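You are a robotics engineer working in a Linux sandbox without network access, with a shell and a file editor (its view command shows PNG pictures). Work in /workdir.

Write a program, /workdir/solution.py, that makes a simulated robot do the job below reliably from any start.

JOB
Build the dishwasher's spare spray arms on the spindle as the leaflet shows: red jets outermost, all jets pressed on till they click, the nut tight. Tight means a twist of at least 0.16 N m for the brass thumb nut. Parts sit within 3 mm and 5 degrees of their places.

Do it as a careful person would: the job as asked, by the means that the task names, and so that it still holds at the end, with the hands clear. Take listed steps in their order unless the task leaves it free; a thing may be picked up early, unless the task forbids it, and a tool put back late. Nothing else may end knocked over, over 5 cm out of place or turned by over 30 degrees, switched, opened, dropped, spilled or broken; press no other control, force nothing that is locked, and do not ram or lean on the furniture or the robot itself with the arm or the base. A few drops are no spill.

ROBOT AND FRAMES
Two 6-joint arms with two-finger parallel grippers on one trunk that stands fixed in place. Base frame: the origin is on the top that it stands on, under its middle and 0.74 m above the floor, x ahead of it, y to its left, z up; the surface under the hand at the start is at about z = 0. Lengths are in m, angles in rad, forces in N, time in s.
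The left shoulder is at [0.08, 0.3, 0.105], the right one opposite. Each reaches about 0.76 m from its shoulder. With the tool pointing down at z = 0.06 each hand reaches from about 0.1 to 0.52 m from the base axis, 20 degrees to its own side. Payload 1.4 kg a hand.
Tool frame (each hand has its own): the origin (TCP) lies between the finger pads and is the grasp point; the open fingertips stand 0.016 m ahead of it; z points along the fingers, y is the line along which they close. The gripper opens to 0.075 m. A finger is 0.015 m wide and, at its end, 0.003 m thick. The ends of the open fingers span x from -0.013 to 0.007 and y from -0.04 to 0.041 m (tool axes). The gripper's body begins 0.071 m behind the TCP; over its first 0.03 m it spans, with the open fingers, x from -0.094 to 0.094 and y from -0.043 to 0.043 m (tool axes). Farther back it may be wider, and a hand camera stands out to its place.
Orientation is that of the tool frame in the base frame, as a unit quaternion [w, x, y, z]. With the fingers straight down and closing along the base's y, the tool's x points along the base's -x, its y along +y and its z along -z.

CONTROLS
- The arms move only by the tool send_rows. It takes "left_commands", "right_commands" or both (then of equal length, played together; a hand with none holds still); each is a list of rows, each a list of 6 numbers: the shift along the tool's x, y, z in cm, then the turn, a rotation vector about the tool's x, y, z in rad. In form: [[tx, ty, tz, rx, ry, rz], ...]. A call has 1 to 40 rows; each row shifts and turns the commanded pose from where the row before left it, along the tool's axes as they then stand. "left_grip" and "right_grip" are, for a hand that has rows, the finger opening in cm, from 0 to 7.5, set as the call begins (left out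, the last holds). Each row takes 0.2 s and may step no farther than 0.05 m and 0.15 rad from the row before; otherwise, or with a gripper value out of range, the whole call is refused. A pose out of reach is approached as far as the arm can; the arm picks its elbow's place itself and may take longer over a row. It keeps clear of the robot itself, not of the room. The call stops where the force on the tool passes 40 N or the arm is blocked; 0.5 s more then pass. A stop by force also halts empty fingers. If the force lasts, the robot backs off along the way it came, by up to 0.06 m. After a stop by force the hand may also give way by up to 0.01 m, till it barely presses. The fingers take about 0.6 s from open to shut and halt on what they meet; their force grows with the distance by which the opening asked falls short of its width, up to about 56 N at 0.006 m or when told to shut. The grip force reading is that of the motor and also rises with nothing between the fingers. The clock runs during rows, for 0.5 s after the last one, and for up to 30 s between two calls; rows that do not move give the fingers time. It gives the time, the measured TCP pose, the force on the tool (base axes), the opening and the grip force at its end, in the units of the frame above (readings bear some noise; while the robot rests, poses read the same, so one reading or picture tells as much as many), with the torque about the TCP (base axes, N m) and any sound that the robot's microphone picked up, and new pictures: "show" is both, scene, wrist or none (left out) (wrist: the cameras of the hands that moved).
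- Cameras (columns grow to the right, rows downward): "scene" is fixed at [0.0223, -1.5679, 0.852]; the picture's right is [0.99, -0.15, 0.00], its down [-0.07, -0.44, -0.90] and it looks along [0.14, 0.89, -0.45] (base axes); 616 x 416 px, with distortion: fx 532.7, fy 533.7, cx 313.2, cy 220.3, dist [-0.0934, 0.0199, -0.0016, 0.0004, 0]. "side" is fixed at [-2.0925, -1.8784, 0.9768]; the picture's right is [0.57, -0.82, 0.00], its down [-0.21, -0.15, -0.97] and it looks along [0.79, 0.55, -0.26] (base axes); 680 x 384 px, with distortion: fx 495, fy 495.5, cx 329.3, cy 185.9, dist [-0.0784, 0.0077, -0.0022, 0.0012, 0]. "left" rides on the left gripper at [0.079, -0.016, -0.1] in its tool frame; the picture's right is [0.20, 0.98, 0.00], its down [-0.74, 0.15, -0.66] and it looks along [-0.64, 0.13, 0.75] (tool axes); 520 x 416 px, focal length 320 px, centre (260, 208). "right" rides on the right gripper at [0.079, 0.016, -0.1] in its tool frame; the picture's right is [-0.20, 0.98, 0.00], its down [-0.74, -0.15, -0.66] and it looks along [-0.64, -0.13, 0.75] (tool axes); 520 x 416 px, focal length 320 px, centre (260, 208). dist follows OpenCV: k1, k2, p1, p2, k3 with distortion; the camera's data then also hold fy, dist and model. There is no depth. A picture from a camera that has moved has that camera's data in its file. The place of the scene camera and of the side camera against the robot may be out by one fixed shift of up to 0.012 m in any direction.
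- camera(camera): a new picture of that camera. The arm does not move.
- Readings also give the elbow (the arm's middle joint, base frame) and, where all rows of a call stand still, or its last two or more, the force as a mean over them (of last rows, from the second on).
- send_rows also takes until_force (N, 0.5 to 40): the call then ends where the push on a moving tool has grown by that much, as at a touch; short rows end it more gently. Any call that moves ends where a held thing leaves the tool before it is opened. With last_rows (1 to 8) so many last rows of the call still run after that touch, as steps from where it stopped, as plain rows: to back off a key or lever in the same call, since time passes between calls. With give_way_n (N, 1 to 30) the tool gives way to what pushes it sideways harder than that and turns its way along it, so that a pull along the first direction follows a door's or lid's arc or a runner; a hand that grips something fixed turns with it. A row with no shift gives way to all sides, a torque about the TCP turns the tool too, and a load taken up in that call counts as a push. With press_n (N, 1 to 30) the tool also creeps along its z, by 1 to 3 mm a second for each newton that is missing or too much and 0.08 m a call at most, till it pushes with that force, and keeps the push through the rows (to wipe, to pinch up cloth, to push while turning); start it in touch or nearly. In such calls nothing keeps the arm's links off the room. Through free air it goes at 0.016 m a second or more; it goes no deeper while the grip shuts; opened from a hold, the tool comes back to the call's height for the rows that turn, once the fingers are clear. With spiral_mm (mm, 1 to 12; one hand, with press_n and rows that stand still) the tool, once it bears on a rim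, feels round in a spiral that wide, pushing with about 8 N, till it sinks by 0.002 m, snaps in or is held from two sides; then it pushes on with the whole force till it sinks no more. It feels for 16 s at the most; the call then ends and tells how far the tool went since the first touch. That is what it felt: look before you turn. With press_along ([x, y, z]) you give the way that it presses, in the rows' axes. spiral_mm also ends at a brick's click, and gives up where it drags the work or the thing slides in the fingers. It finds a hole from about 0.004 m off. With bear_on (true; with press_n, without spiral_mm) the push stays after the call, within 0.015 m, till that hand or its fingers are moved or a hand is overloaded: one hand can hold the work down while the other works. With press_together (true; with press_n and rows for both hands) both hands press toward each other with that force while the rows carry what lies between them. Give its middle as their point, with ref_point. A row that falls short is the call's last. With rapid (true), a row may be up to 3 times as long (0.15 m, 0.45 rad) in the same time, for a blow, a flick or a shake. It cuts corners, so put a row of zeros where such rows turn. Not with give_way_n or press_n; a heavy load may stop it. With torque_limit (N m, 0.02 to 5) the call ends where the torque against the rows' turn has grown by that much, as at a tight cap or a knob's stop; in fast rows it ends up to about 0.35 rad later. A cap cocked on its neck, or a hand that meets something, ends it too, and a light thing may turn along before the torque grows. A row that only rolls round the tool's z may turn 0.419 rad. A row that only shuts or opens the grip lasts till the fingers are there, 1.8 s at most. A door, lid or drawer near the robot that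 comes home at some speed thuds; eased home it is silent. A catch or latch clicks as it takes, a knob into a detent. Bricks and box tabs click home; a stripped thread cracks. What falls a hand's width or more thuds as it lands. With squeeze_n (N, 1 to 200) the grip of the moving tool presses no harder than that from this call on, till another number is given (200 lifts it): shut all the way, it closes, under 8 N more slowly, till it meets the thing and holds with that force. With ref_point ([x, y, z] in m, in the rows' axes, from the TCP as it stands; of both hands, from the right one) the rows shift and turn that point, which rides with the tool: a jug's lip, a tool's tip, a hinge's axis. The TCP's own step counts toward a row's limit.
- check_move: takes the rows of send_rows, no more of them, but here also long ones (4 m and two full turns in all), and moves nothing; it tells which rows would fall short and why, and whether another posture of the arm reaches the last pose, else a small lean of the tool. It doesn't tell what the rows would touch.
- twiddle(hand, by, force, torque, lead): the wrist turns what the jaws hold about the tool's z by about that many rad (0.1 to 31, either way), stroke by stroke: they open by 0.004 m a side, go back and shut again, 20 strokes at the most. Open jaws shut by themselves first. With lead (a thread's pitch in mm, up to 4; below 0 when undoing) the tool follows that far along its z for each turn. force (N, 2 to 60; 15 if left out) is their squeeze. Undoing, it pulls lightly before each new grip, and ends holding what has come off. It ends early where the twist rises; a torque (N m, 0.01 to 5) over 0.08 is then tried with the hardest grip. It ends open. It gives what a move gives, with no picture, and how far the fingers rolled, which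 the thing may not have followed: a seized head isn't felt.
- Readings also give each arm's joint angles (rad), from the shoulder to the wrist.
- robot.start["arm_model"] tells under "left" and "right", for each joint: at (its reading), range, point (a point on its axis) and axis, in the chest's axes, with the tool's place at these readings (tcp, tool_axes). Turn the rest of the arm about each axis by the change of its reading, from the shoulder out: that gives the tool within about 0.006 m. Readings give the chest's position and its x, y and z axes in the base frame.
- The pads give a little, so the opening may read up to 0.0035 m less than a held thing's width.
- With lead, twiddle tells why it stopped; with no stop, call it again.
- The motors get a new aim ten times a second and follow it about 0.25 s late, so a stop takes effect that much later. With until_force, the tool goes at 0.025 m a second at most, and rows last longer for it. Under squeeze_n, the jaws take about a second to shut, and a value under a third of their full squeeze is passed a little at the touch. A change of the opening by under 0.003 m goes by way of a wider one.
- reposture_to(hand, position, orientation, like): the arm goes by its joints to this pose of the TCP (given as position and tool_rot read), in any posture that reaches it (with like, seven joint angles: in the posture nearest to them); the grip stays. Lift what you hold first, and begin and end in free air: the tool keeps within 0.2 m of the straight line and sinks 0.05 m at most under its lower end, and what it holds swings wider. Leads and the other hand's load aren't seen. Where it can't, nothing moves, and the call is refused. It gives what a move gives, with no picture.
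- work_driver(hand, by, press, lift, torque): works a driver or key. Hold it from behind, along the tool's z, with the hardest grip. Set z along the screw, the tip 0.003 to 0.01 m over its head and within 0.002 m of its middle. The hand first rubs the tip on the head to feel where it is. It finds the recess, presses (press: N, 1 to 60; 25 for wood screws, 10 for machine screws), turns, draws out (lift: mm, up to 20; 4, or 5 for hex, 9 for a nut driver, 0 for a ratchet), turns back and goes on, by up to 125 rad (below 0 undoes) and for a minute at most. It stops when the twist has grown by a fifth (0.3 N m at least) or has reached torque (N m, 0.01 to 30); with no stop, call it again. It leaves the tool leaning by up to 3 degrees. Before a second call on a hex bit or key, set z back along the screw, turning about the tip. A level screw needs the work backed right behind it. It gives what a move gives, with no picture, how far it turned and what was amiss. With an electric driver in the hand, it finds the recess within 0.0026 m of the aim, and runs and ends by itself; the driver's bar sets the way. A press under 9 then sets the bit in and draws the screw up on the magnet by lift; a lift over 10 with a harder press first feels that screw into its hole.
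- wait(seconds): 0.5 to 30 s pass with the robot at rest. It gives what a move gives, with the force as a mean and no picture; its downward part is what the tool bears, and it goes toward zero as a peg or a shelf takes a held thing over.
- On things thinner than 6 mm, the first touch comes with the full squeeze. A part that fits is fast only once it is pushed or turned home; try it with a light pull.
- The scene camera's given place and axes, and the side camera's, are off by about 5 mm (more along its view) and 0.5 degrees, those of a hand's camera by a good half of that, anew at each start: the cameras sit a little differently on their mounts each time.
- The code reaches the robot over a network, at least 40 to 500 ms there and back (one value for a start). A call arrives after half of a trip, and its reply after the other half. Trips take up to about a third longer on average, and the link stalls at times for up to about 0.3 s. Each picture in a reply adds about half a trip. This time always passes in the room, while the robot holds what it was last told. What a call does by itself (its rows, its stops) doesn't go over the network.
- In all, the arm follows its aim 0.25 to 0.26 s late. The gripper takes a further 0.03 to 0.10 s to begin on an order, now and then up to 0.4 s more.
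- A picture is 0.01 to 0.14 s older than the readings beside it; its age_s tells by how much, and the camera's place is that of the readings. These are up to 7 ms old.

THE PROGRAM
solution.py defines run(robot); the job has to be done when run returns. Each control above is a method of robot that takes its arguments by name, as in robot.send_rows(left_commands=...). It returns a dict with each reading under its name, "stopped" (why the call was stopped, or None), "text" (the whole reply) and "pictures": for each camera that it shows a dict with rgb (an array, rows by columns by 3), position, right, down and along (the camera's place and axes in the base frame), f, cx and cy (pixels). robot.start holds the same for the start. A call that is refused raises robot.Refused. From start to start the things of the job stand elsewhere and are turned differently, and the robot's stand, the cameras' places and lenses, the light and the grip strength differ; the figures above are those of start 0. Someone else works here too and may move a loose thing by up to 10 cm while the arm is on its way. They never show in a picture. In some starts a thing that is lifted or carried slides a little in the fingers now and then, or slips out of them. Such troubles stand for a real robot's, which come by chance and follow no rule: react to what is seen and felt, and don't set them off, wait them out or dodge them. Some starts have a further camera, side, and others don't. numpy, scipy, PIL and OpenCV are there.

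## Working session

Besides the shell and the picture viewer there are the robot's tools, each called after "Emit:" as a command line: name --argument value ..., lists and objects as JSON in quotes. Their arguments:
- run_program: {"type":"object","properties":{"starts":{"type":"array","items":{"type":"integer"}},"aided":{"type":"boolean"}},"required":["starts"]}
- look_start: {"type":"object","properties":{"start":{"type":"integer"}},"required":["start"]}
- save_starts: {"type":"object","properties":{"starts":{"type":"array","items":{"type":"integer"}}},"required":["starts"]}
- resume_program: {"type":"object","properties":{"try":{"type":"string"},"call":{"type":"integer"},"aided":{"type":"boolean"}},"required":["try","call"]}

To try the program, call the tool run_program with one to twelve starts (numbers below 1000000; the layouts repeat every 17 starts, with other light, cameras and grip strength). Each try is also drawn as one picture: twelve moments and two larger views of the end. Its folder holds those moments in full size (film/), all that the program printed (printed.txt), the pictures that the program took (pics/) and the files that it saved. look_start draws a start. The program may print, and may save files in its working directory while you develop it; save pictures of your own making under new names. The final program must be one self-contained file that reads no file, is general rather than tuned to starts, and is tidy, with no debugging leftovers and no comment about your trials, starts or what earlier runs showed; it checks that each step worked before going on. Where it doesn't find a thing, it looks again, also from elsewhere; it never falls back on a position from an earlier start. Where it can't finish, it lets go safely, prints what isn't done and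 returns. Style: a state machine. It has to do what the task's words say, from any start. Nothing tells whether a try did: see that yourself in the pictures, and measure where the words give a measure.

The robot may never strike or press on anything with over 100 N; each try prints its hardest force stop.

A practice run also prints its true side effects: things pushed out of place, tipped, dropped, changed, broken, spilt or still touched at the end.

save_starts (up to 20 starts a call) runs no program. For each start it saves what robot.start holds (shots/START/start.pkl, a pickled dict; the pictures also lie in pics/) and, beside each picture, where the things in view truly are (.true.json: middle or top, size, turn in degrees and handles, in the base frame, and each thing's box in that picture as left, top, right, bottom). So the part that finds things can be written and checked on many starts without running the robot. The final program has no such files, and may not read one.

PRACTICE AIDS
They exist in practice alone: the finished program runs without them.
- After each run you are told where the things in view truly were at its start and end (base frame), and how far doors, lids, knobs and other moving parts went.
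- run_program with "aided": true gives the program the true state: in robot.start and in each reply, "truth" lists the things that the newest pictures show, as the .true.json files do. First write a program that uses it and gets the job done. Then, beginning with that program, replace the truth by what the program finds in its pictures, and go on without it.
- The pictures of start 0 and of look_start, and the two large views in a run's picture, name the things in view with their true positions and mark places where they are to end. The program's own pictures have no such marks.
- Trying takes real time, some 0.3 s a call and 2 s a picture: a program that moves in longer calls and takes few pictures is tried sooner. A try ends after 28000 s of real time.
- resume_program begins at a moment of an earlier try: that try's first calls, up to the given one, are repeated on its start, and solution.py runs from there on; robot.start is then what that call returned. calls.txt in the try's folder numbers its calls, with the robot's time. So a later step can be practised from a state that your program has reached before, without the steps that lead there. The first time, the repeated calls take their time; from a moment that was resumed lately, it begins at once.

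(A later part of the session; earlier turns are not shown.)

View /tmp/m.png

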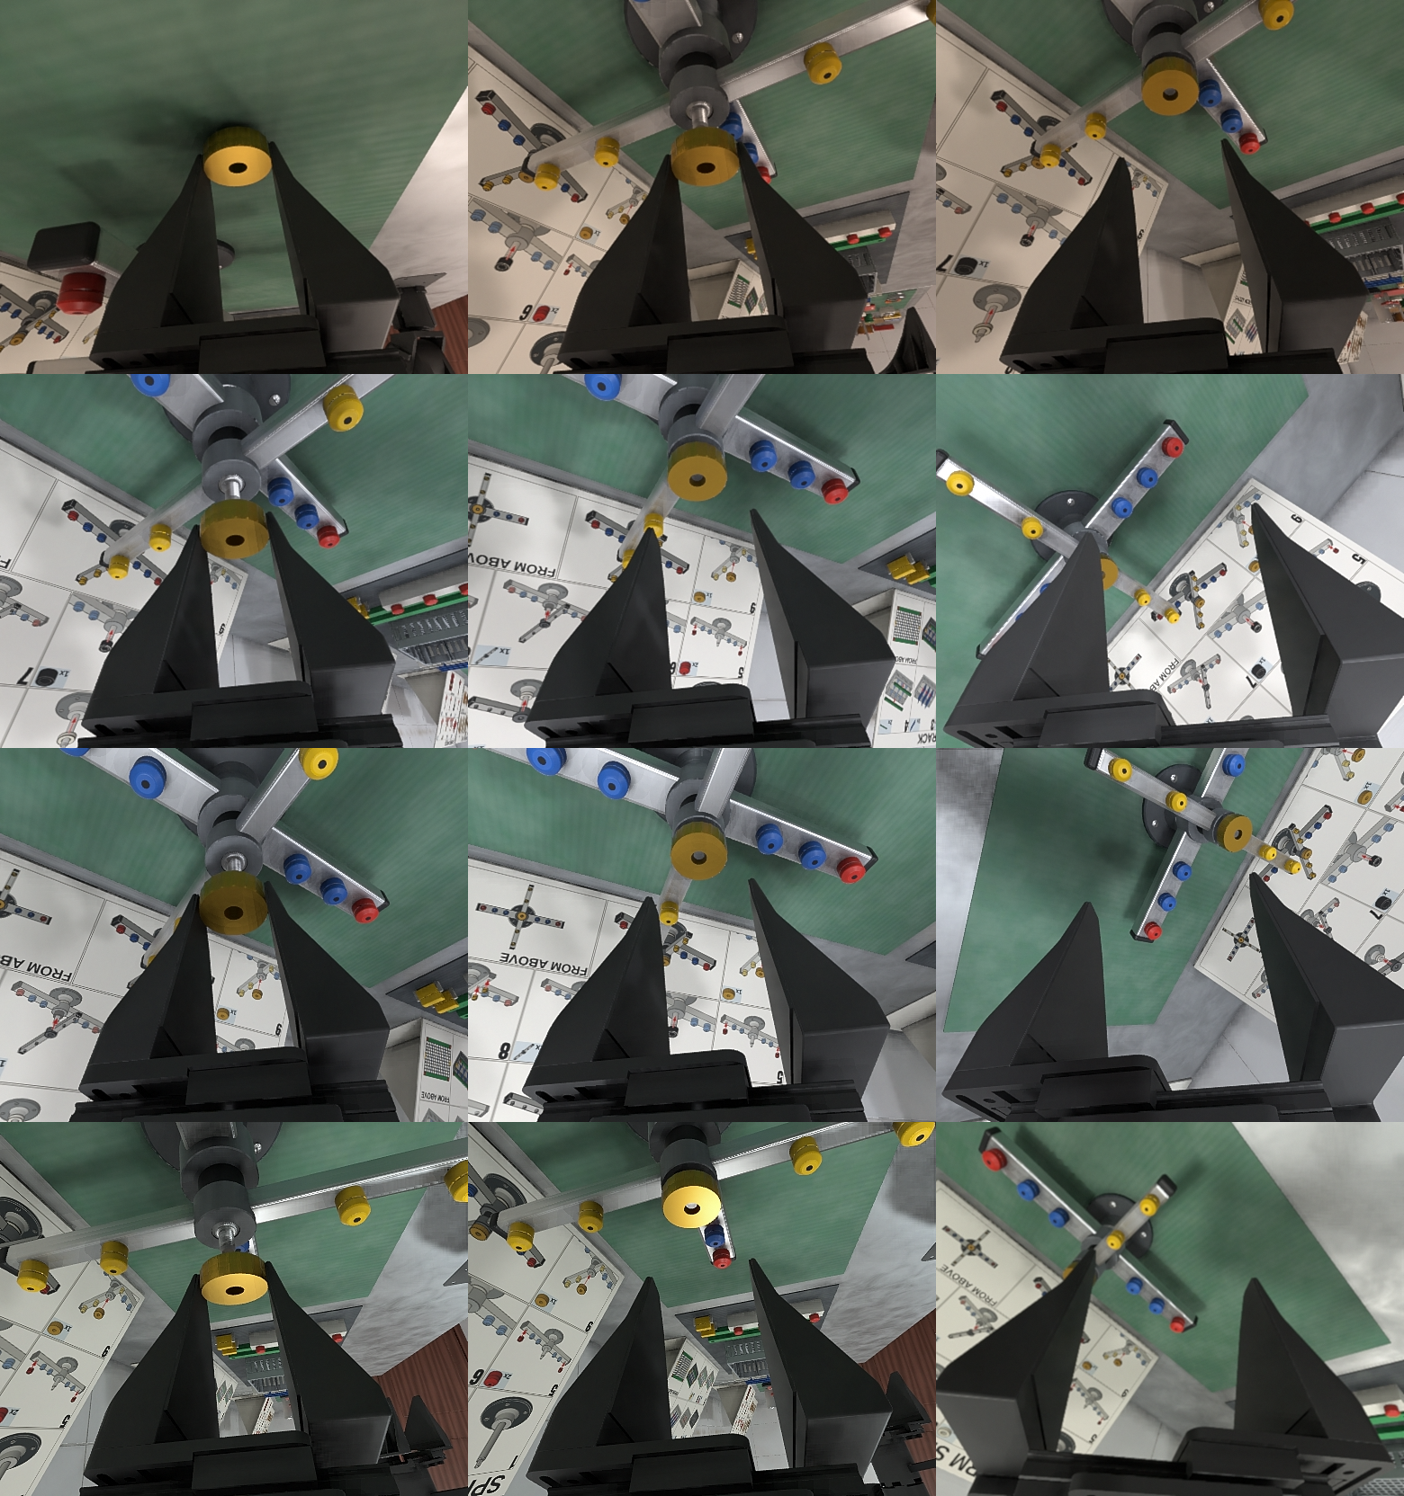

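```bash
cd /workdir; cp solution.py bak/solution_044_final.py; cat src/f_plan.py
```

```text
# ---------------------------------------------------------------------------- keeping clear

class Body:
    """A hand, and the part in it, as balls."""
    WRIST = np.array([(-0.105, 0, -0.165), (-0.044, 0, -0.19), (-0.044, 0, -0.24)])   # tool frame, at no roll

    def __init__(self, hand, opening, hold=None):
        x, z, thickness = polyline(FINGER, np.array([0.007, 0.007, 1])).T
        balls = [np.c_[x, side * (opening / 2 + share * thickness), z, 0 * x] for side in (-1, 1) for share in (0, 1)]
        balls.append(list(product(np.linspace(-0.082, -0.006, 6), np.linspace(-0.03, 0.03, 4), [-0.084], [0.014])))
        camera = hand.mount[0] - 0.015 * hand.mount[1][:, 2]
        balls.append(np.insert(np.linspace([-0.01, 0, -0.12], camera, 9), 3, 0.009, axis=1))
        balls.append([(*camera, 0.021), (-0.044, 0, -0.11, 0.036), (-0.044, 0, -0.15, 0.036)])
        if hold is not None:
            balls.append(np.insert(hold.corners(), 3, 0.003, axis=1))
        balls = np.concatenate(balls)
        self.hand, self.centres, self.sizes = hand, balls[:, :3], np.r_[balls[:, 3], [0.043] * len(self.WRIST)]

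    def at(self, joints):
        pieces = []
        for centres, angles in ((self.centres, joints), (self.WRIST, joints * [1, 1, 1, 1, 1, 0])):
            position, axes = self.hand.planned(angles)
            pieces.append(position[..., None, :] + centres @ axes.swapaxes(-1, -2))
        return np.concatenate(pieces, -2), self.sizes


class Obstacles:
    """All that a hand may hit, taken as solid down to the bench; so the way straight up is always free."""

    def __init__(self, bench, hand, without=None, yaws=None):
        self.prisms = []
        for thing in bench.loose():
            if thing is not without:
                self.add_part(thing.kind, thing.top, thing.yaw)
        self.add(bench.axis(0.009), 0.045)
        self.add(bench.axis(0.029), 0.021)
        self.add(bench.axis(SPINDLE_TIP), 0.0067)
        for kind, (_, _, top) in zip(bench.stack, bench.stack_sections()):
            if kind is without:
                continue
            yaw = (yaws or bench.yaws).get(kind, 0.0)
            self.add_part(kind, bench.axis(top), yaw)
            for (arm, distance), jet in bench.jets.items():
                if arm is kind:
                    self.add(bench.nipple(arm, distance, yaw) + (jet.height - NIPPLE) * UP, jet.radius)
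        self.of_the_job = len(self.prisms)
        self.add((0, 0, 0.08), 0.05)
        self.add((-0.01, 0, 0.8), 0.03)
        for other in bench.hands:
            self.add((*other.chain.shoulder[:2], 0.145 if other is hand else 0.5), 0.067 if other is hand else 0.08)
        self.prisms = np.array(self.prisms, np.float32)
        self.origin = bench.axis(0)
        self.blocks = [(LEAFLET_FOOT, -LEAFLET_HALF_WIDTH, LEAFLET_HALF_WIDTH, LEAFLET_HEIGHT, LEAFLET_LEAN),
                       (WALL, -9, 9, 9, 0), *NEIGHBOURS]

    def add(self, top, radius, half=(0, 0)):
        """An upright prism: all within `radius` of the line from top - half to top + half."""
        self.prisms.append((*top, radius, *half[:2]))

    def add_part(self, kind, top, yaw):
        self.add(top, kind.radius)
        if kind.is_arm:
            self.add(top - NIPPLE * UP, kind.half_width, (kind.half_length - kind.half_width / 2) * level(yaw))
            self.add(top, 0.004, kind.nipples[-1] * level(yaw))

    @staticmethod
    def outside(*gaps):
        """The distance to a corner, from the distances beyond its faces."""
        return np.sqrt(sum(np.maximum(gap, 0) ** 2 for gap in gaps)) + np.minimum(np.maximum.reduce(gaps), 0)

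    def covers(self, thing):
        """Whether something taller than the loose parts stands over a thing, so that it can't be lifted."""
        nearby = copy(self)
        nearby.prisms, nearby.blocks = self.prisms[:self.of_the_job], []
        return nearby.clearance(thing.corners(), 0.006, lift=0.036) < 0

    def clearance(self, centres, sizes, floor=False, lift=0.0):
        """For each set of balls, how near they come to anything, up to 0.05 m."""
        x, y, z = np.ascontiguousarray(np.moveaxis(centres + lift * UP, -1, 0), np.float32)
        sizes = np.float32(sizes)
        low, high = ([extreme(a + sign * (sizes + 0.05), initial=-sign * 9) for a in (x, y, z)]
                     for extreme, sign in ((np.min, -1), (np.max, 1)))
        nearest = z - MAT if floor else np.full_like(z, 9)
        for px, py, top, radius, hx, hy in self.prisms:
            if top > low[2] and low[0] < px + abs(hx) + radius and px - abs(hx) - radius < high[0] \
                    and low[1] < py + abs(hy) + radius and py - abs(hy) - radius < high[1]:
                dx, dy = x - px, y - py
                share = np.clip((dx * hx + dy * hy) / (hx * hx + hy * hy + np.float32(1e-12)), -1, 1)
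                dx, dy = dx - share * hx, dy - share * hy
                nearest = np.minimum(nearest, self.outside(np.sqrt(dx * dx + dy * dy) - radius, z - top))
        x, y = x - np.float32(self.origin[0]), y - np.float32(self.origin[1])
        for front, right, left, height, lean in self.blocks:
            before = (front - x) * float(np.cos(lean)) + z * float(np.sin(lean))
            nearest = np.minimum(nearest, self.outside(before, np.maximum(right - y, y - left), z - height))
        return np.minimum((nearest - sizes).min(-1), 0.05)


def column(body, obstacles, position, axes, seed=None):
    """Postures from a pose straight up, till the hand is well clear or can go no higher."""
    joints, room = body.hand.solve(position + np.arange(13)[:, None] * 0.01 * UP, np.broadcast_to(axes, (13, 3, 3)), seed)
    enough = (obstacles.clearance(*body.at(joints), floor=True) > 0.03)[:-1] | (room[1:] < 0.03)
    return joints[:np.append(enough, True).argmax() + 1]


def route(body, obstacles, start, end, rolls=(0.0,)):
    """Corners of a clear way between two postures, by way of raised and rolled ones. None if there is none."""
    chain = body.hand.chain

    def raised(joints):
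        steps = [[0, *(amount * np.array(way)), 0, roll] for amount in (0.12, 0.25, 0.4, 0.6)
                 for way in ((-1, 0, 0), (-1, 0, 1), (-1, 0.7, 0), (0, -1, 1)) for roll in rolls]
        return [joints] + [np.clip(joints + step, chain.low + 0.05, chain.high - 0.05) for step in steps]

    def gaps(path):
        return obstacles.clearance(*body.at(path), floor=True)

    def cost(a, b, least):
        clear = gaps(polyline([a, b], 0.035))
        crowding = np.sum(np.maximum(0.03 - clear, 0) ** 2) / 0.02 ** 2
        return np.linalg.norm(b - a) + crowding if clear.min() > least else np.inf

    lows = [min(0.006, gaps(joints) - 0.002) for joints in (start, end)]
    outs, ins = ([(cost(joints, via, least), via) for via in raised(joints)] for joints, least in zip((start, end), lows))
    best, way = np.inf, None
    pairs = [(first + second, np.linalg.norm(a - b), a, b) for first, a in outs for second, b in ins]
    for ends, length, a, b in sorted(pairs, key=lambda pair: pair[0] + pair[1]):
        if ends + length > best - 0.05 or ends == np.inf:
            break
        total = ends + cost(a, b, min(lows))
        if total < best:
            best, way = total, [start, a, b, end]
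    return way


# ---------------------------------------------------------------------------- choosing grasps

GRASP_POINT = np.array([0.0, 0.0, 0.014])     # near the fingers' ends; it goes on the part's axis
TILTS = (0.0, 0.15, 0.3, 0.45, 0.6, 0.72, 0.8)
YAWS = np.radians(np.arange(0, 360, 15))
STROKE = 6                                    # of the nut, in steps of YAWS
HOVER = 0.04
MOVE_ONLY = 8                                 # the cost of a carry that leaves a fallen part lying
ROOMY, SNUG = 0.014, 0.008                    # how much wider than a part the fingers open


@dataclass(eq=False)
class Hold:
    """How a part sits in a hand: its foot and its axes in the tool frame."""
    kind: Kind
    foot: np.ndarray
    axes: np.ndarray
    tilt: float
    by_bar: bool
    lean: float = 0.0        # of the hand to one side while it picks; the pads then tip the part likewise

    @classmethod
    def planned(cls, kind, tilt, skew=0.0, higher=0.0, outward=0.0):
        tool = tool_axes(skew, tilt)
        height = kind.grip + higher + 0.006 * abs(np.sin(tilt)) + 0.002 * np.cos(tilt)
        beyond = 0.003 * tilt * level(skew)      # slanted fingers reach past the axis, or they squeeze the part out
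        return cls(kind, GRASP_POINT - (beyond + [outward, 0, height]) @ tool, tool.T, tilt, outward != 0)

    @property
    def tilt_cost(self):
        return 0.8 * self.tilt ** 2 + 4 * max(self.tilt - 0.55, 0)

    @property
    def width(self):
        return 2 * (self.kind.half_width if self.by_bar else self.kind.radius)

    @property
    def fingertips(self):
        """How far above the part's foot the fingers end."""
        return np.min((np.insert(FINGER[:, :2], 1, 0, axis=1) - self.foot) @ self.axes[:, 2])

    def tool_pose(self, foot, yaw):
        """Where the tool has to be for the part to stand upright there."""
        axes = rotation(np.multiply.outer(yaw, UP)) @ rotation([self.lean, 0, 0]) @ self.axes.T
        return foot - axes @ self.foot, axes

    def yaw(self, axes):
        """How the part is turned while the tool has these axes."""
        bar = axes @ self.axes[:, 0]
        return np.arctan2(bar[1], bar[0])

    def corners(self):
        return part_corners(self.kind, self.foot, self.axes)


@dataclass(eq=False)
class Goal:
    """Where a part's foot is to go, and from how far above it is lowered."""
    foot: np.ndarray
    hover: float
    yaw: float = None        # wanted of an arm
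    nipple: tuple = None     # (arm, distance) for a jet
    aside: bool = False      # only put down on the mat


@dataclass(eq=False)
class Plan:
    cost: float
    hand: Hand
    thing: Thing
    goal: Goal
    hold: Hold
    opening: float
    pick_yaw: float
    place_yaw: float
    release: Hold = None     # of a fallen part: how the hand stands to let go


def goals_for(bench, kind):
    if kind.is_jet:
        return [Goal(bench.nipple(*place) - NIPPLE * UP, NIPPLE + 0.016, nipple=place)
                for place in JET_PLACES[kind] if place not in bench.jets]
    return [Goal(bench.axis(kind.seat), SPINDLE_TIP + 0.013 - kind.seat, WANTED_YAW.get(kind))]


def postures(hand, holds, foot, yaws, hover):
    """For each hold at each yaw: the joints, and a cost that is infinite where the hand can't be there and above."""
    position, axes = (np.array(part) for part in zip(*(hold.tool_pose(foot, yaws) for hold in holds)))
    joints, costs = np.zeros(position.shape[:2] + (6,)), np.full(position.shape[:2], np.inf)
    away = position - hand.chain.shoulder
    distance = np.linalg.norm(away[..., :2], axis=-1)
    near = (distance < 0.68) & (np.abs(wrap(heading_of(axes) - np.arctan2(away[..., 1], away[..., 0]))) < 2.3)
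    if near.any():
        both, room = hand.solve(np.stack([position[near], position[near] + hover * UP]), np.stack([axes[near]] * 2))
        joints[near], room = both[0], room.min(0)
        room[(both[0, :, 0] > 1.5) & (distance[near] > 0.2)] = 0     # the robot's mast is in the forearm's way
        elbow, roll = both[0, :, 2], both[0, :, 5]
        strain = 0.04 * roll ** 2 + 3 * np.maximum(1.3 - elbow, 0) ** 2 + 20 * np.maximum(0.17 - distance[near], 0)
        strain += sum(3 * np.exp(-((both[..., 1:] - bad[1:]) ** 2).sum(-1) / 0.3 ** 2).max(0) for bad in hand.troublesome)
        costs[near] = np.where(room > 0.035, 0.02 / np.maximum(room, 0.035) + strain, np.inf)
    return joints, costs


def with_crowding(joints, costs, body, obstacles, lift=0.0):
    """These costs, raised where the hand comes near something and infinite where it would touch."""
    costs, reached = costs.copy(), costs < np.inf
    clear = obstacles.clearance(*body.at(joints[reached]), lift=lift)
    costs[reached] += np.where(clear > 0.0025, (0.008 / np.maximum(clear, 0.0025)) ** 2, np.inf)
    return costs


def grasps(kind, higher=0.0):
    """The holds to choose from. An arm may also be taken askew or by its bar, a small part with the hand tilted back."""
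    if not kind.is_arm:
        return [Hold.planned(kind, tilt, 0.0, higher) for tilt in TILTS + (-0.3, -0.5)]
    ways = [(skew, 0.0) for skew in (0.0, -0.4, -0.2, 0.2, 0.4)] + [(0.0, outward) for outward in (-0.06, 0.06)]
    return [Hold.planned(kind, tilt, skew, higher * (not outward), outward) for tilt in TILTS for skew, outward in ways]


class Picks:
    """The ways in which one hand could pick one thing up."""

    def __init__(self, bench, hand, thing):
        self.bench, self.hand, self.thing = bench, hand, thing
        kind, self.yaws = thing.kind, np.r_[YAWS, YAWS + YAWS[1] / 2]
        inside, across_edge = bench.inside_mat(thing.top)
        if kind.is_arm:
            self.yaws = thing.yaw + np.array([0, np.pi])
        elif bench.leans(thing):     # closing across the edge, the pads set it nearly upright
            self.yaws = across_edge + np.pi / 2 + np.add.outer([0, np.pi], [-0.25, 0, 0.25]).ravel()
        higher = max(0.0, MAT - thing.foot[2]) if inside > -kind.radius - 0.015 else 0.0
        self.styles = [(0.0, higher, 0.0, ROOMY), (1.0, higher, 0.0, SNUG)]     # cost, height, lean, opening
        if not kind.is_jet and kind is not RING:
            self.styles.append((1.0, 0.011 - kind.grip, 0.0, ROOMY))
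        if not kind.is_arm and kind is not RING:
            self.styles += [(3.0, higher + 0.001, lean, ROOMY) for lean in (-0.17, 0.17)]
        self.known = {}

    def postures(self, higher, lean):
        if (higher, lean) not in self.known:
            holds = [replace(hold, lean=lean) for hold in grasps(self.thing.kind, higher)]
            self.known[higher, lean] = holds, *postures(self.hand, holds, self.thing.foot, self.yaws, HOVER)
        return self.known[higher, lean]

    def hidden(self, joints, obstacles):
        """Whether something stands between the thing and the camera, while the hand is above it."""
        camera = self.hand.camera(joints)[0] + HOVER * UP
        line = self.thing.top + np.linspace(0.1, 0.9, 17)[:, None] * (camera - self.thing.top)[..., None, :]
        return obstacles.clearance(line, 0.008) < 0

    def options(self, arm_yaws=None):
        """For each grasp the best way: its cost, the hold, the opening and the yaw."""
        thing, obstacles = self.thing, Obstacles(self.bench, self.hand, self.thing, arm_yaws)
        covered = obstacles.covers(thing)
        options = []
        for extra, higher, lean, gap in self.styles:
            if lean and min(option[0] for row in options for option in row) < extra:
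                break
            opening, (holds, joints, costs) = 2 * thing.kind.radius + gap, self.postures(higher, lean)
            costs = with_crowding(joints, costs, Body(self.hand, opening), obstacles) + (np.inf if covered else extra)
            costs = costs + 2 * self.hidden(joints, obstacles)
            options.append([(row.min() + hold.tilt_cost, hold, opening, self.yaws[row.argmin()])
                            for row, hold in zip(costs, holds)])
        return [min(styles, key=lambda option: option[0]) for styles in zip(*options)]


def place_options(bench, hand, holds, goal, without=None):
    """For each hold: the cost of bringing the part to a goal so, and the best yaw."""
    kind = holds[0].kind
    yaws = YAWS + (goal.yaw or 0.0)
    costs = with_crowding(*postures(hand, holds, goal.foot, yaws, goal.hover), Body(hand, 2 * kind.radius + ROOMY),
                          Obstacles(bench, hand, without), 0.0 if goal.aside else 0.008)
    if goal.yaw is not None:
        astray = np.abs(wrap(YAWS, np.pi if kind.is_arm else 2 * np.pi))
        costs = costs + np.where(astray < 0.01, 0, np.inf if goal.aside else 3 + 2 * astray)
    costs = costs + [[(2 if goal.aside else np.inf) if hold.by_bar or hold.tilt < 0 else 0] for hold in holds]
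    if kind is NUT and not goal.aside:
        costs = np.max([np.roll(costs, step, axis=1) for step in range(STROKE + 1)], axis=0)
    return [(row.min(), yaws[row.argmin()]) for row in costs]


def carries(bench, things, goals):
    """The best plan for each thing to each goal, by one hand; its cost is infinite if there is none."""
    holds = grasps(things[0].kind)
    plans = {}
    for hand in bench.hands:
        picks = {thing: Picks(bench, hand, thing).options() for thing in things}
        for goal in goals:
            places = place_options(bench, hand, holds, goal, things[0] if len(things) == 1 else None)
            for thing in things:
                options = [Plan(first + second, hand, thing, goal, *pick, place_yaw)
                           for (first, *pick), (second, place_yaw) in zip(picks[thing], places)]
                plans[thing, goal] = min(options + [plans.get((thing, goal), options[0])], key=lambda plan: plan.cost)
    return plans


def plan_fitting(bench, things, goals):
    """The first carry of the best pairing of things with goals."""
    plans = carries(bench, things, goals)
    count = min(len(things), len(goals))
    pairings = [[plans[pair] for pair in zip(chosen, order)]
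                for chosen in combinations(things, count) for order in permutations(goals, count)]
    return min(min(pairings, key=lambda pairing: sum(min(plan.cost, 30) for plan in pairing)), key=lambda plan: plan.cost)


def free_spots(bench, kind, without=None):
    """Goals on the mat with room around them, now and when the kind's turn comes; the handiest first."""
    xs, ys = (np.arange(low + 0.025, high - 0.025, 0.025) for low, high in bench.mat.T)
    spots = np.array(list(product(xs, ys, [MAT])))
    yaw = np.pi / 2 if kind.is_arm else 0.0
    corners = part_corners(kind, spots[:, None], rotation(yaw * UP))
    room = np.min([Obstacles(state, bench.hands[0], without).clearance(corners, 0.0)
                   for state in (bench, bench.foreseen(kind))], axis=0)
    reach = np.array([np.linalg.norm((spots - hand.chain.shoulder)[:, :2], axis=1) for hand in bench.hands])
    crowded = np.maximum(0.13 - np.linalg.norm(spots - bench.axis(MAT), axis=1), 0)
    goals = []
    for i in np.argsort(np.maximum(reach.max(0), 0.45) + np.maximum(reach.min(0), 0.36) + 2 * crowded - 5 * room):
        if room[i] > 0.015 and all(np.linalg.norm(spots[i] - goal.foot) > 0.04 for goal in goals):
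            goals.append(Goal(spots[i], HOVER, yaw if kind.is_arm else None, aside=True))
    return goals


def plan_relay(bench, thing, nipple=None):
    """A carry to a spot from which a hand can take the thing on to its place, when its turn comes."""
    later = bench.foreseen(thing.kind)
    later.things = [other for other in later.things if other is not thing]
    goals = [goal for goal in goals_for(later, thing.kind) if nipple in (None, goal.nipple)]
    best = None
    for spot in free_spots(bench, thing.kind, thing)[:8]:
        first = carries(bench, [thing], [spot])[thing, spot]
        if first.cost < np.inf:
            there = Thing(thing.kind, spot.foot + thing.kind.height * UP, spot.yaw or 0.0)
            second = min(plan.cost for plan in carries(later, [there], goals).values())
            first.cost += second
            if best is None or first.cost < best.cost:
                best = first
            if second < 1.3:
                break
    return best if best is not None and best.cost < np.inf else None


def upendings(kind):
    """Ways to handle a fallen part: their cost, and the holds for picking and for letting go. Tilting the hand
    from one side to the other gives it nearly a quarter turn; the dear ways only move it to where that can be done."""
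    tumbling = np.hypot(kind.radius, kind.fallen.height / 2) - 0.0045 - kind.grip
    ways = [(cost, Hold.planned(kind, first, skew), Hold.planned(kind, second, skew, tumbling))
            for cost, first, second, skew in ((0, 0.8, -0.62, np.pi), (0.5, -0.55, 0.85, 0),
                                              (2, 0.6, -0.62, np.pi), (2, -0.4, 0.85, 0))]
    for tilt, quarters in product(TILTS, range(4)):
        hold = replace(Hold.planned(kind, tilt, quarters * np.pi / 2), by_bar=quarters % 2 * kind.half_width > 0)
        ways.append((MOVE_ONLY + hold.tilt_cost, hold, hold))
    return ways


def plan_upending(bench, thing):
    """The best next step to stand a fallen part up, or None."""
    kind, part = thing.kind, thing.kind.fallen
    (extras, picks, releases), opening = zip(*upendings(kind)), 2 * kind.radius + ROOMY
    yaws = YAWS if kind is not ON_SIDE[part] else thing.yaw + np.array([0.0] if part in UPTURNED else [0.0, np.pi])
    tumbles = [hold for cost, hold, _ in upendings(ON_SIDE[part]) if cost < 1]
    plans = []
    for hand in bench.hands:
        obstacles = Obstacles(bench, hand, thing)

        def costs(holds, foot, angles):
            return with_crowding(*postures(hand, holds, foot, angles, HOVER), Body(hand, opening), obstacles)

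        firsts = costs(picks, thing.foot, yaws) + np.array(extras)[:, None]
        if firsts.min() == np.inf or obstacles.covers(thing):
            continue
        for spot, way in product(free_spots(bench, part, thing)[:6], np.argsort(firsts.min(1))[:4]):
            seconds = costs([releases[way]], spot.foot, YAWS)[0]
            if kind is not ON_SIDE[part] or extras[way] >= MOVE_ONLY:
                seconds = seconds + np.minimum(costs(tumbles, spot.foot, YAWS).min(0), MOVE_ONLY)
            yaw = YAWS[seconds.argmin()]
            plans.append(Plan(firsts[way].min() + seconds.min(), hand, thing, replace(spot, yaw=yaw), picks[way], opening,
                              yaws[firsts[way].argmin()], yaw, releases[way]))
    return min((plan for plan in plans if plan.cost < np.inf), key=lambda plan: plan.cost, default=None)


def plan_turn(bench, arm, angle):
    """A hand and a hold for turning an arm on the spindle between loosely closed fingers."""
    places = (np.array(arm.nipples[1:]) + arm.nipples[:-1]) / 2
    holds = [Hold.planned(arm, tilt, skew, outward=outward)
             for tilt in TILTS for skew in (0.0, np.pi) for outward in places if outward]
    yaws = bench.yaws[arm] + np.linspace(0, angle, 5)
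    options = []
    for hand in bench.hands:
        costs = with_crowding(*postures(hand, holds, bench.axis(arm.seat), yaws, 0.03),
                              Body(hand, 2 * arm.half_width + ROOMY), Obstacles(bench, hand, arm))
        options += [(row.max() + hold.tilt_cost, hand, hold) for row, hold in zip(costs, holds)]
    cost, hand, hold = min(options, key=lambda option: option[0])
    return (hand, hold) if cost < np.inf else None


def plan_unblocking(bench, thing):
    """Turns of the arms on the spindle that let a hand get at a thing, or None."""
    angles = np.radians([0, 20, -20, 40, -40, 65, -65, 90])
    picks = [Picks(bench, hand, thing) for hand in bench.hands]
    best, least = None, np.inf
    for turns in sorted(product(angles, repeat=len(bench.yaws)), key=lambda t: np.abs(t).sum() + np.count_nonzero(t))[1:]:
        effort = 2 * (np.abs(turns).sum() + np.count_nonzero(turns))
        if effort > least:
            break
        yaws = {arm: yaw + turn for (arm, yaw), turn in zip(bench.yaws.items(), turns)}
        cost = effort + min(option[0] for ways in picks for option in ways.options(yaws))
        if cost < least:
            best, least = yaws, cost
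    return best


def plan_view(bench, window, points, weights, seed):
    """Of many random postures, the clear one whose picture should show the most of these points."""
    low, high = [-1.6, -0.6, 0.65, 0.6, 1.1, -1.9], [1.6, 1.2, 2.2, 1.45, 2.0, 1.9]
    joints = np.random.default_rng(seed).uniform(low, high, (1500, 6))
    options = []
    for hand in bench.hands:
        place, axes = hand.camera(joints)
        handy = np.flatnonzero((axes[:, 2, 2] < -0.55) & (place[:, 2] > 0.17) & (place[:, 2] < 0.36))
        gains = [weights @ replace(window[hand], place=place[i], axes=axes[i]).shows(points) for i in handy]
        best = handy[np.argsort(gains)[::-1][:60]]
        obstacles = Obstacles(bench, hand)
        for i in best[obstacles.clearance(*Body(hand, OPEN).at(joints[best]), floor=True) > 0.035][:10]:
            shown = np.flatnonzero(replace(window[hand], place=place[i], axes=axes[i]).shows(points))
            lines = points[shown, None] + np.linspace(0.12, 0.8, 12)[:, None] * (place[i] - points[shown, None])
            options.append((weights[shown] @ (obstacles.clearance(lines, 0.0) > 0), hand, joints[i]))
    return max(options, key=lambda option: option[0])[1:] if options else None
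```

```bash
cd /workdir; cat src/a_base.py src/b_hand.py src/c_parts.py
```

```text
"""Builds the dishwasher's spray arm set on its spindle.

The hands first survey the bench with their cameras. That gives a map of the parts and,
from the same pictures, the errors of the arms' readings. A state machine (class Job) then
takes the parts in the leaflet's order: it plans a grasp, looks again, picks, fits, and
checks the fit. Lengths are in m and angles in rad, in the base frame unless noted.
"""
from collections import Counter
from contextlib import suppress
from copy import copy
from dataclasses import dataclass, field, replace
from itertools import combinations, permutations, product

import cv2
import numpy as np
from scipy.spatial.transform import Rotation

cv2.setNumThreads(1)


# ---------------------------------------------------------------------------- geometry

UP = np.array([0.0, 0.0, 1.0])
LEAST_ELBOW_BEND = 0.5       # with a straighter elbow the arm strays from its rows


def wrap(angle, period=2 * np.pi):
    return (angle + period / 2) % period - period / 2


def unit(vectors):
    return vectors / np.maximum(np.linalg.norm(vectors, axis=-1, keepdims=True), 1e-12)


def level(angle):
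    """Horizontal unit vectors at these angles from the base's x."""
    angle = np.asarray(angle, float)
    return np.stack([np.cos(angle), np.sin(angle), np.zeros_like(angle)], -1)


def rotation(vector):
    return Rotation.from_rotvec(vector).as_matrix()


def rotation_vector(matrix):
    return Rotation.from_matrix(matrix).as_rotvec()


def tool_axes(heading, tilt):
    """Fingers down and tilted toward `heading`, closing along a level line across it."""
    heading, tilt = np.broadcast_arrays(heading, tilt)
    across = level(heading + np.pi / 2)
    along = np.sin(tilt)[..., None] * level(heading) - np.cos(tilt)[..., None] * UP
    return np.stack([np.cross(across, along), across, along], -1)


def heading_of(axes):
    return np.arctan2(-axes[..., 0, 1], axes[..., 1, 1])


def polyline(corners, spacing):
    """Points along straight lines through the corners, without the first corner."""
    corners = np.asarray(corners, float)
    pieces = []
    for a, b in zip(corners[:-1], corners[1:]):
        count = max(1, int(np.ceil(np.linalg.norm((b - a) / spacing))))
        pieces.append(np.linspace(a, b, count + 1)[1:])
    return np.concatenate(pieces)


class Chain:
    """Kinematics of one arm as its readings give them, for many postures at once."""

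    def __init__(self, model, chest):
        self.used = [i for i, (low, high) in enumerate(model["range"]) if high > low]
        self.home = np.array(model["at"])[self.used]
        self.low, self.high = np.array(model["range"])[self.used].T
        self.low[2] = LEAST_ELBOW_BEND
        self.points = np.array(model["point"])[self.used] + chest
        self.axes = unit(np.array(model["axis"], float)[self.used])
        self.crosses = np.cross(np.eye(3), self.axes[:, None])
        self.tcp = np.array(model["tcp"]) + chest
        self.tool = Rotation.from_matrix(np.array(model["tool_axes"]).T).as_matrix()
        self.shoulder = self.points[0]

    def forward(self, joints, jacobian=False):
        turn, shift = np.eye(3), np.zeros(3)
        axes, points = [], []
        for i, (point, cross) in enumerate(zip(self.points, self.crosses)):
            angle = (joints[..., i] - self.home[i])[..., None, None]
            pivot = turn @ point + shift
            turn = turn @ (np.eye(3) + np.sin(angle) * cross + (1 - np.cos(angle)) * (cross @ cross))
            shift = pivot - turn @ point
            axes.append(turn @ self.axes[i])
            points.append(turn @ point + shift)
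        position = turn @ self.tcp + shift
        if not jacobian:
            return position, turn @ self.tool
        axes, points = np.stack(axes, -2), np.stack(points, -2)
        columns = np.concatenate([np.cross(axes, position[..., None, :] - points), axes], -1)
        return position, turn @ self.tool, columns.swapaxes(-1, -2)

    def inverse(self, position, axes, seed=None):
        """Joint angles for these poses, and whether each pose was reached."""
        if seed is None:
            away = position - self.shoulder
            azimuth = np.arctan2(away[..., 1], away[..., 0])
            seed = np.broadcast_to(self.home, azimuth.shape + (6,)).copy()
            seed[..., 0] += np.sign(self.axes[0, 2]) * azimuth
            seed[..., 5] += np.sign(self.axes[5, 2]) * wrap(heading_of(axes) - azimuth)
        joints = np.broadcast_to(seed, position.shape[:-1] + (6,)).copy()
        weight = np.array([1, 1, 1, 0.3, 0.3, 0.3])
        for _ in range(25):
            now, now_axes, columns = self.forward(joints, True)
            twist = 0.5 * np.cross(now_axes, axes, axis=-2).sum(-1)
            miss = np.concatenate([position - now, twist], -1) * weight
            size = np.linalg.norm(miss, axis=-1)
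            if size.max() < 1e-5:
                break
            columns = columns * weight[:, None]
            rows = columns.swapaxes(-1, -2)
            step = (rows @ np.linalg.solve(columns @ rows + 1e-5 * np.eye(6), miss[..., None]))[..., 0]
            joints += step * 0.4 / np.maximum(np.abs(step).max(-1, keepdims=True), 0.4)
            joints = np.clip(joints, self.low - 0.2, self.high + 0.2)
        return joints, size < 3e-4


# ---------------------------------------------------------------------------- the hands

FRICTION = np.array([9, 24, 18, 14, 10, 10]) * 1e-3    # how far a joint trails its command
SHAKE = FRICTION * [1, 1, -1, 1, 1, 1]                 # frees all joints, hardly moves the TCP
PLAY = np.array([3.1, 0.5, 0.2, 0.4, 1.2, 1.6]) * 1e-3  # of the gears, to each side
FLEX = np.array([0, 26, 5, 48, 130, 0]) * 1e-3         # bending for each metre of the hand's lever
HAND_MIDDLE = np.array([-0.044, 0.0, -0.1])
OPEN = 0.075

# What a hand's calibration holds, with the spread expected of it: offsets of the joint
# readings, shift and turn of the camera on its mount, shift and turn of the arm's base.
ERROR_SPREAD = np.r_[np.radians([0.3, 0.8, 0.8, 3, 1.3, 2.5]), [0.004] * 3, np.radians([0.35] * 3),
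                     [0.02, 0.005, 0.008], np.radians([0.5, 1, 0.3])]


# A finger's outline in the tool frame: x, z and thickness. It flares out toward -x.
FINGER = np.array([(7, -55, 24), (7, -15, 7), (5, 16, 3), (-4, 16, 3), (-33, -15, 7),
                   (-50, -33, 15), (-100, -50, 22), (-100, -62, 24)]) * 1e-3
FINGERTIPS = np.array([[0.004, -0.0399, 0.0165], [0.004, 0.0399, 0.0165]])    # as pictured, when open


def gripper_pieces(opening):
    """Corners of the two fingers and of the palm, in the tool frame."""
    x, z, thickness = FINGER.T
    fingers = [np.vstack([np.c_[x, side * (opening / 2 + 0 * x), z], np.c_[x, side * (opening / 2 + thickness), z]])
               for side in (-1, 1)]
    return fingers + [np.array(list(product((-0.1, 0.0), (-0.06, 0.06), (-0.062, -0.08))))]


class Halted(Exception):
    """A move did not run to its end."""


@dataclass(eq=False)
class Shot:
    """A wrist picture, with the state of the arm that took it."""
    hand: "Hand"
    rgb: np.ndarray
    joints: np.ndarray
    opening: float
    focal: float
    centre: np.ndarray
    place: np.ndarray = None
    axes: np.ndarray = None
    tones: np.ndarray = None
    clear: np.ndarray = None

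    def locate(self):
        """Works out where the camera was, by the hand's present calibration."""
        self.place, self.axes = self.hand.camera(self.joints)
        return self

    def prepare(self):
        """Makes the log picture, in which contrast is the same in light and shade, and masks the gripper."""
        self.locate()
        self.tones = np.log(cv2.GaussianBlur(self.rgb.astype(np.float32), (0, 0), 0.6) + 10)
        self.clear = np.ones(self.rgb.shape[:2], np.float32)
        position, axes = self.hand.pose(self.joints)
        for piece in gripper_pieces(self.opening):
            self.hide(piece @ axes.T + position)
        return self

    def forget(self):
        self.tones = self.clear = None

    def hide(self, points):
        """Masks the convex thing that has these corners."""
        points = points[(points - self.place) @ self.axes[:, 2] > 0.02]
        if len(points) > 2:
            cv2.fillConvexPoly(self.clear, cv2.convexHull(self.project(points).round().astype(np.int32)), 0)

    def project(self, points):
        local = (points - self.place) @ self.axes
        return local[..., :2] / np.maximum(local[..., 2:], 1e-3) * self.focal + self.centre

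    def ray(self, pixels):
        flat = (pixels - self.centre) / self.focal
        return np.concatenate([flat, np.ones_like(flat[..., :1])], -1) @ self.axes.T

    def at_height(self, pixels, z):
        ray = self.ray(pixels)
        return self.place + ray * (z - self.place[2]) / np.minimum(ray[..., 2:], -1e-3)

    def shift_onto(self, pixel, point, loose=(0.0, 0.0, 0.0)):
        """The least shift that brings a point onto a pixel's ray; `loose` is a way that it goes more easily."""
        ray, weights = self.ray(pixel), np.linalg.inv(np.eye(3) + np.outer(loose, loose))
        return self.place + ray * (ray @ weights @ (point - self.place)) / (ray @ weights @ ray) - point

    def scale(self, point):
        """Pixels to the metre at this point."""
        return self.focal / np.maximum((point - self.place) @ self.axes[:, 2], 1e-3)

    def steepness(self, point):
        """Sine of the angle at which the camera looks down on this point."""
        return unit(self.place - point)[..., 2]

    def sees(self, pixels):
        return sample(self.clear, pixels) > 0.99

    def shows(self, points):
        """Which points are in plain view: unmasked, near, and seen from well above."""
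        return self.sees(self.project(points)) & (self.steepness(points) > 0.58) & \
            (np.linalg.norm(points - self.place, axis=-1) < 0.42) & ((points - self.place) @ self.axes[:, 2] > 0.05)


def sample(picture, pixels):
    """The picture's values at these pixels; zero outside it."""
    grid = np.float32(pixels).reshape(-1, pixels.shape[-2] if pixels.ndim > 1 else 1, 2)
    values = cv2.remap(picture, np.clip(grid, -9, 9999), None, cv2.INTER_LINEAR)
    return values.reshape(pixels.shape[:-1] + picture.shape[2:])


class Hand:
    """One arm with its gripper and camera. Poses here are true ones, not read ones."""

    def __init__(self, robot, side):
        start = robot.start
        self.robot, self.side = robot, side
        self.chain = Chain(start["arm_model"][side], np.array(start["chest position"]))
        self.error = np.zeros(len(ERROR_SPREAD))
        self.sag = np.zeros(6)       # how far beyond its aim each joint is sent
        self.clicked = False         # whether a jet was heard to snap on, and not to pop off since
        self.troublesome = []        # postures that the arm could not be brought to
        self.camera_shifts = []      # of each picture: the tool's axes, the base's, and the way from TCP to camera
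        self.read(start)
        self.resync()
        picture, axes = start["pictures"][side], self.chain.tool
        self.mount = axes.T @ (picture["position"] - self.chain.tcp), axes.T @ self.picture_axes(picture)

    @staticmethod
    def picture_axes(picture):
        columns = np.array([picture["right"], picture["down"], picture["along"]]).T
        return Rotation.from_matrix(columns).as_matrix()

    def read(self, reply):
        key = self.side + "_"
        w, x, y, z = reply[key + "tool_rot"]
        self.reading = np.array(reply[key + "position"]), Rotation.from_quat([x, y, z, w]).as_matrix()
        self.angles = list(reply[key + "joint angles"])
        self.joints = self.chain.inverse(*self.reading, np.array(self.angles)[self.chain.used])[0]
        self.opening = reply[key + "width"]
        self.twist = reply[key + "wrist_torque"][2]
        sounds = str(reply.get("heard"))
        self.clicked = (self.clicked or "snap" in sounds) and "pop" not in sounds

    def resync(self):
        """After a stop the robot takes the measured pose for the commanded one."""
        self.command = self.reading
        self.ordered = self.aim = self.joints

    def check(self, reply, moving=True):
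        """Reads a move's reply, and raises Halted if the move was cut short."""
        self.read(reply)
        fell_short = moving and any("reach" in key for key in reply)
        if reply["stopped"] or fell_short or "commanded pose is now" in reply["text"]:
            self.abandon_move()
            raise Halted(reply["stopped"] or "a pose was out of reach")

    def abandon_move(self):
        self.troublesome.append(self.aim)
        self.resync()

    def anchor(self):
        """Rows are relative; this absolute move makes sure of the commanded pose."""
        position, axes = self.command
        x, y, z, w = Rotation.from_matrix(axes).as_quat().tolist()
        with suppress(self.robot.Refused):
            self.check(self.robot.reposture_to(hand=self.side, position=position.tolist(), orientation=[w, x, y, z],
                                               like=self.angles))

    def pose(self, joints, error=None):
        error = self.error if error is None else error
        position, axes = self.chain.forward(joints + error[:6])
        turn, base = rotation(error[15:18]), self.chain.shoulder
        return (position - base) @ turn.T + base + error[12:15], turn @ axes

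    def camera(self, joints, error=None):
        error = self.error if error is None else error
        position, axes = self.pose(joints, error)
        place, turn = self.camera_in_tool(error)
        return position + axes @ place, axes @ turn

    def camera_in_tool(self, error=None):
        error = self.error if error is None else error
        return self.mount[0] + error[6:9], self.mount[1] @ rotation(error[9:12])

    def bending(self, joints):
        """How far the hand's weight turns the links away from their readings."""
        _, axes, columns = self.chain.forward(joints, True)
        lever = columns[..., 2, :] + np.cross(columns[..., 3:, :], (axes @ HAND_MIDDLE)[..., None], axis=-2)[..., 2, :]
        return -FLEX * lever

    def links(self, joints):
        """Where the links stand: bent, and behind the motors by the gears' play."""
        return joints + self.bending(joints) - PLAY * np.tanh((self.ordered - joints) / 0.005)

    def now(self):
        return self.pose(self.links(self.joints))

    def planned(self, joints):
        return self.pose(joints + self.bending(joints))

    def solve(self, position, axes, seed=None):
        """Joint readings for true poses, and how far each is from a joint's limit."""
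        turn, base = rotation(self.error[15:18]), self.chain.shoulder
        joints, reached = self.chain.inverse((position - self.error[12:15] - base) @ turn + base,
                                             turn.T @ axes, seed)
        joints = joints - self.error[:6]
        joints = joints - self.bending(joints)
        room = np.minimum(joints - self.chain.low, self.chain.high - joints).min(-1)
        return joints, np.where(reached, room, -1.0)

    def steps(self, orders):
        """Joint angles that lead through these, each no more than a row from the one before."""
        path = np.vstack([self.ordered, np.clip(orders, self.chain.low + 0.004, self.chain.high - 0.004)])
        positions, axes = self.chain.forward(path)
        turns = rotation_vector(axes[:-1].swapaxes(1, 2) @ axes[1:])
        counts = np.maximum(np.linalg.norm(np.diff(positions, axis=0), axis=1) / 0.042,
                            np.linalg.norm(turns, axis=1) / 0.135)
        return np.concatenate([np.linspace(a, b, int(n) + 2)[1:] for a, b, n in zip(path, path[1:], counts)])

    def rows(self, steps):
        """Rows for these steps, and the pose they end at. The robot rounds rows, so each makes up for the last."""
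        (position, axes), rows = self.command, []
        for next_position, next_axes in zip(*self.chain.forward(steps)):
            shift, turn = (100 * (next_position - position) @ axes).round(2), rotation_vector(axes.T @ next_axes).round(3)
            position, axes = position + axes @ shift / 100, axes @ rotation(turn)
            rows.append([*shift.tolist(), *turn.tolist()])
        return rows, (position, axes)

    def send(self, orders, opening=None, **options):
        steps = self.steps(orders)
        if opening is not None:
            options[self.side + "_grip"] = float(100 * np.clip(opening, 0, OPEN))
        for batch in np.split(steps, range(40, len(steps), 40)):
            rows, end = self.rows(batch)
            self.check(self.robot.send_rows(**{self.side + "_commands": rows}, **options), moving=np.any(rows))
            self.ordered, self.command = batch[-1], end

    def follow(self, path, rest=0, **options):
        """Goes through joint waypoints, with the command ahead by each joint's friction."""
        steps = np.diff(np.vstack([self.aim, path]), axis=0)
        orders = path + self.sag + 0.8 * FRICTION * np.tanh(steps / 0.004)
        self.aim = path[-1]
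        self.send(np.vstack([orders] + [orders[-1]] * rest), **options)

    def line(self, position, axes, spacing):
        """Joint waypoints of the straight way from where the hand is aimed to this pose."""
        start, start_axes = self.planned(self.aim)
        turn = rotation_vector(axes @ start_axes.T)
        count = int(max(np.linalg.norm(position - start) / spacing, np.linalg.norm(turn) / 0.1)) + 1
        shares = np.linspace(0, 1, count + 1)[1:, None]
        path, room = self.solve(start + shares * (position - start), rotation(shares * turn) @ start_axes, self.aim)
        if room.min() < -0.02:
            raise Halted("a pose is out of reach")
        return path

    def glide(self, path, calming=0, opening=None):
        """Goes through joint waypoints with a slight shake, so that friction holds no joint back."""
        strength = np.r_[np.full(len(path), 1.3), np.linspace(1.6, 0.6, calming), 0, 0]
        path = np.vstack([path] + [path[-1]] * (calming + 2))
        self.aim = path[-1]
        self.send(path + self.sag + (strength * (-1) ** np.arange(len(path)))[:, None] * SHAKE, opening)

    def settle(self, position, axes, sideways=0.001, upright=0.0015, tries=3, spacing=0.005):
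        """Goes straight to a pose and works off what is left of the error. Gives that rest."""
        for _ in range(tries):
            self.glide(self.line(position, axes, spacing), calming=12)
            miss = self.now()[0] - position
            behind = self.aim + self.bending(self.joints) - self.links(self.joints)
            self.sag = np.clip(self.sag + 0.7 * behind, -0.025, 0.025)
            if np.linalg.norm(miss[:2]) < sideways and abs(miss[2]) < upright:
                break
        return miss

    def grip(self, opening, squeeze=200):
        self.send(np.tile(self.ordered, (6 if opening == 0 else 4, 1)), opening=opening, squeeze_n=squeeze)

    def forget_sag(self):
        self.sag = np.zeros(6)

    def shot(self):
        """Takes a picture. Its camera's place is the read TCP, plus a shift in the tool's axes and one in the base's."""
        picture = self.robot.camera(camera=self.side)["pictures"][self.side]
        axes = self.picture_axes(picture) @ self.mount[1].T
        self.camera_shifts.append(np.c_[axes, np.eye(3), picture["position"] - self.reading[0]])
        table = np.vstack(self.camera_shifts)
        shift = table[-3:, :6] @ np.linalg.lstsq(table[:, :6], table[:, 6], rcond=None)[0]
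        joints = self.chain.inverse(picture["position"] - shift, axes, self.joints)[0]
        centre = np.array([picture["cx"], picture["cy"]]) - 0.5
        return Shot(self, np.asarray(picture["rgb"]), self.links(joints), self.opening, picture["f"], centre).locate()


# ---------------------------------------------------------------------------- the kit

@dataclass(frozen=True)
class Kind:
    """A kind of part: a round body with a hole, and for the two arms a bar with nipples."""
    name: str
    radius: float
    height: float
    hole: float
    count: int = 1
    seat: float = 0.0            # height of its foot once it is built in
    grip: float = 0.003          # how far above its foot the fingers end
    half_length: float = 0.0
    half_width: float = 0.0
    half_top: float = 0.0        # the bar's sides are rounded; its flat top is this wide
    nipples: tuple = ()
    nipple_radius: float = 0.0
    shades: tuple = (0, 256)     # how bright a grey part's top may look
    fallen: "Kind" = None        # if this stands for a part that has fallen over: that part's kind

    @property
    def is_arm(self):
        return self.half_length > 0

    @property
    def is_jet(self):
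        return self.count > 1

    @property
    def holes(self):
        """Radii of the openings in its foot and in its top."""
        return 0.52 * self.radius if self.is_jet else self.hole, self.hole

    @property
    def sections(self):
        """Its round body as cylinders: the radius, and the heights of both ends above its foot."""
        if self.is_jet:
            return (self.radius, 0.0005, 0.007), (0.97 * self.radius, 0.007, 0.0117), (0.56 * self.radius, 0.0146, 0.015)
        if self is NUT:
            return (0.0094, 0.0, 0.005), (self.radius, 0.005, self.height)
        return ((self.radius, 0.0, self.height),)


MAT = 0.003
NIPPLE = 0.008                   # how far a nipple stands up from its bar
SPINDLE = Kind("spindle", 0.045, 0.006, 0.0175, shades=(25, 125))
SHOULDER, SPINDLE_TIP = 0.099, 0.111          # between them is the thread
SPINDLE_SECTIONS = ((0.045, 0.003, 0.009), (0.0175, 0.009, 0.029), (0.0067, 0.029, SHOULDER), (0.004, SHOULDER, SPINDLE_TIP))
RING = Kind("slide ring", 0.0171, 0.009, 0.007, seat=0.029, grip=0.0015, shades=(120, 256))
WIDE = Kind("wide wash arm", 0.0219, 0.026, 0.007, seat=0.038, grip=0.008, half_length=0.149, half_width=0.014,
            half_top=0.012, nipples=(-0.131, -0.093, -0.055, 0.055, 0.093, 0.131), nipple_radius=0.004, shades=(60, 200))
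BLUE = Kind("blue wash jet", 0.009, 0.015, 0.002, count=4, grip=0.005)
RED = Kind("red drive jet", 0.009, 0.015, 0.002, count=2, grip=0.005)
BUSH = Kind("spacer bush", 0.0127, 0.016, 0.008, seat=0.064, shades=(10, 105))
THIN = Kind("thin rinse arm", 0.0158, 0.020, 0.007, seat=0.080, grip=0.004, half_length=0.13, half_width=0.008,
            half_top=0.0075, nipples=(-0.112, -0.062, 0.062, 0.112), nipple_radius=0.0026, shades=(60, 200))
YELLOW = Kind("yellow rinse jet", 0.007, 0.015, 0.0016, count=4, grip=0.005)
NUT = Kind("brass thumb nut", 0.0157, 0.015, 0.004, seat=0.100, grip=0.005)
PARTS = (RING, WIDE, BLUE, RED, BUSH, THIN, YELLOW, NUT)
# After a fall, a small part may lie on its side (its yaw is then where its top points) or upside down.
ON_SIDE = {kind: Kind(kind.name + " on its side", kind.radius, 2 * kind.radius, 0.0, half_width=kind.height / 2,
                      grip=max(kind.radius - 0.006, 0.002), fallen=kind) for kind in PARTS if not kind.is_arm}
UPTURNED = {kind: Kind("upturned " + kind.name, kind.radius, kind.height, 0.0, grip=0.002, fallen=kind)
            for kind in (BLUE, RED, YELLOW, NUT)}
WANTED_YAW = {WIDE: np.pi / 2, THIN: 0.0}
JET_PLACES = {BLUE: [(WIDE, d) for d in WIDE.nipples[1:-1]],
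              RED: [(WIDE, WIDE.nipples[0]), (WIDE, WIDE.nipples[-1])],
              YELLOW: [(THIN, d) for d in THIN.nipples]}
NUT_PITCH, NUT_CATCHES = 0.00125, 0.1065      # the height of its foot when the thread takes it
```

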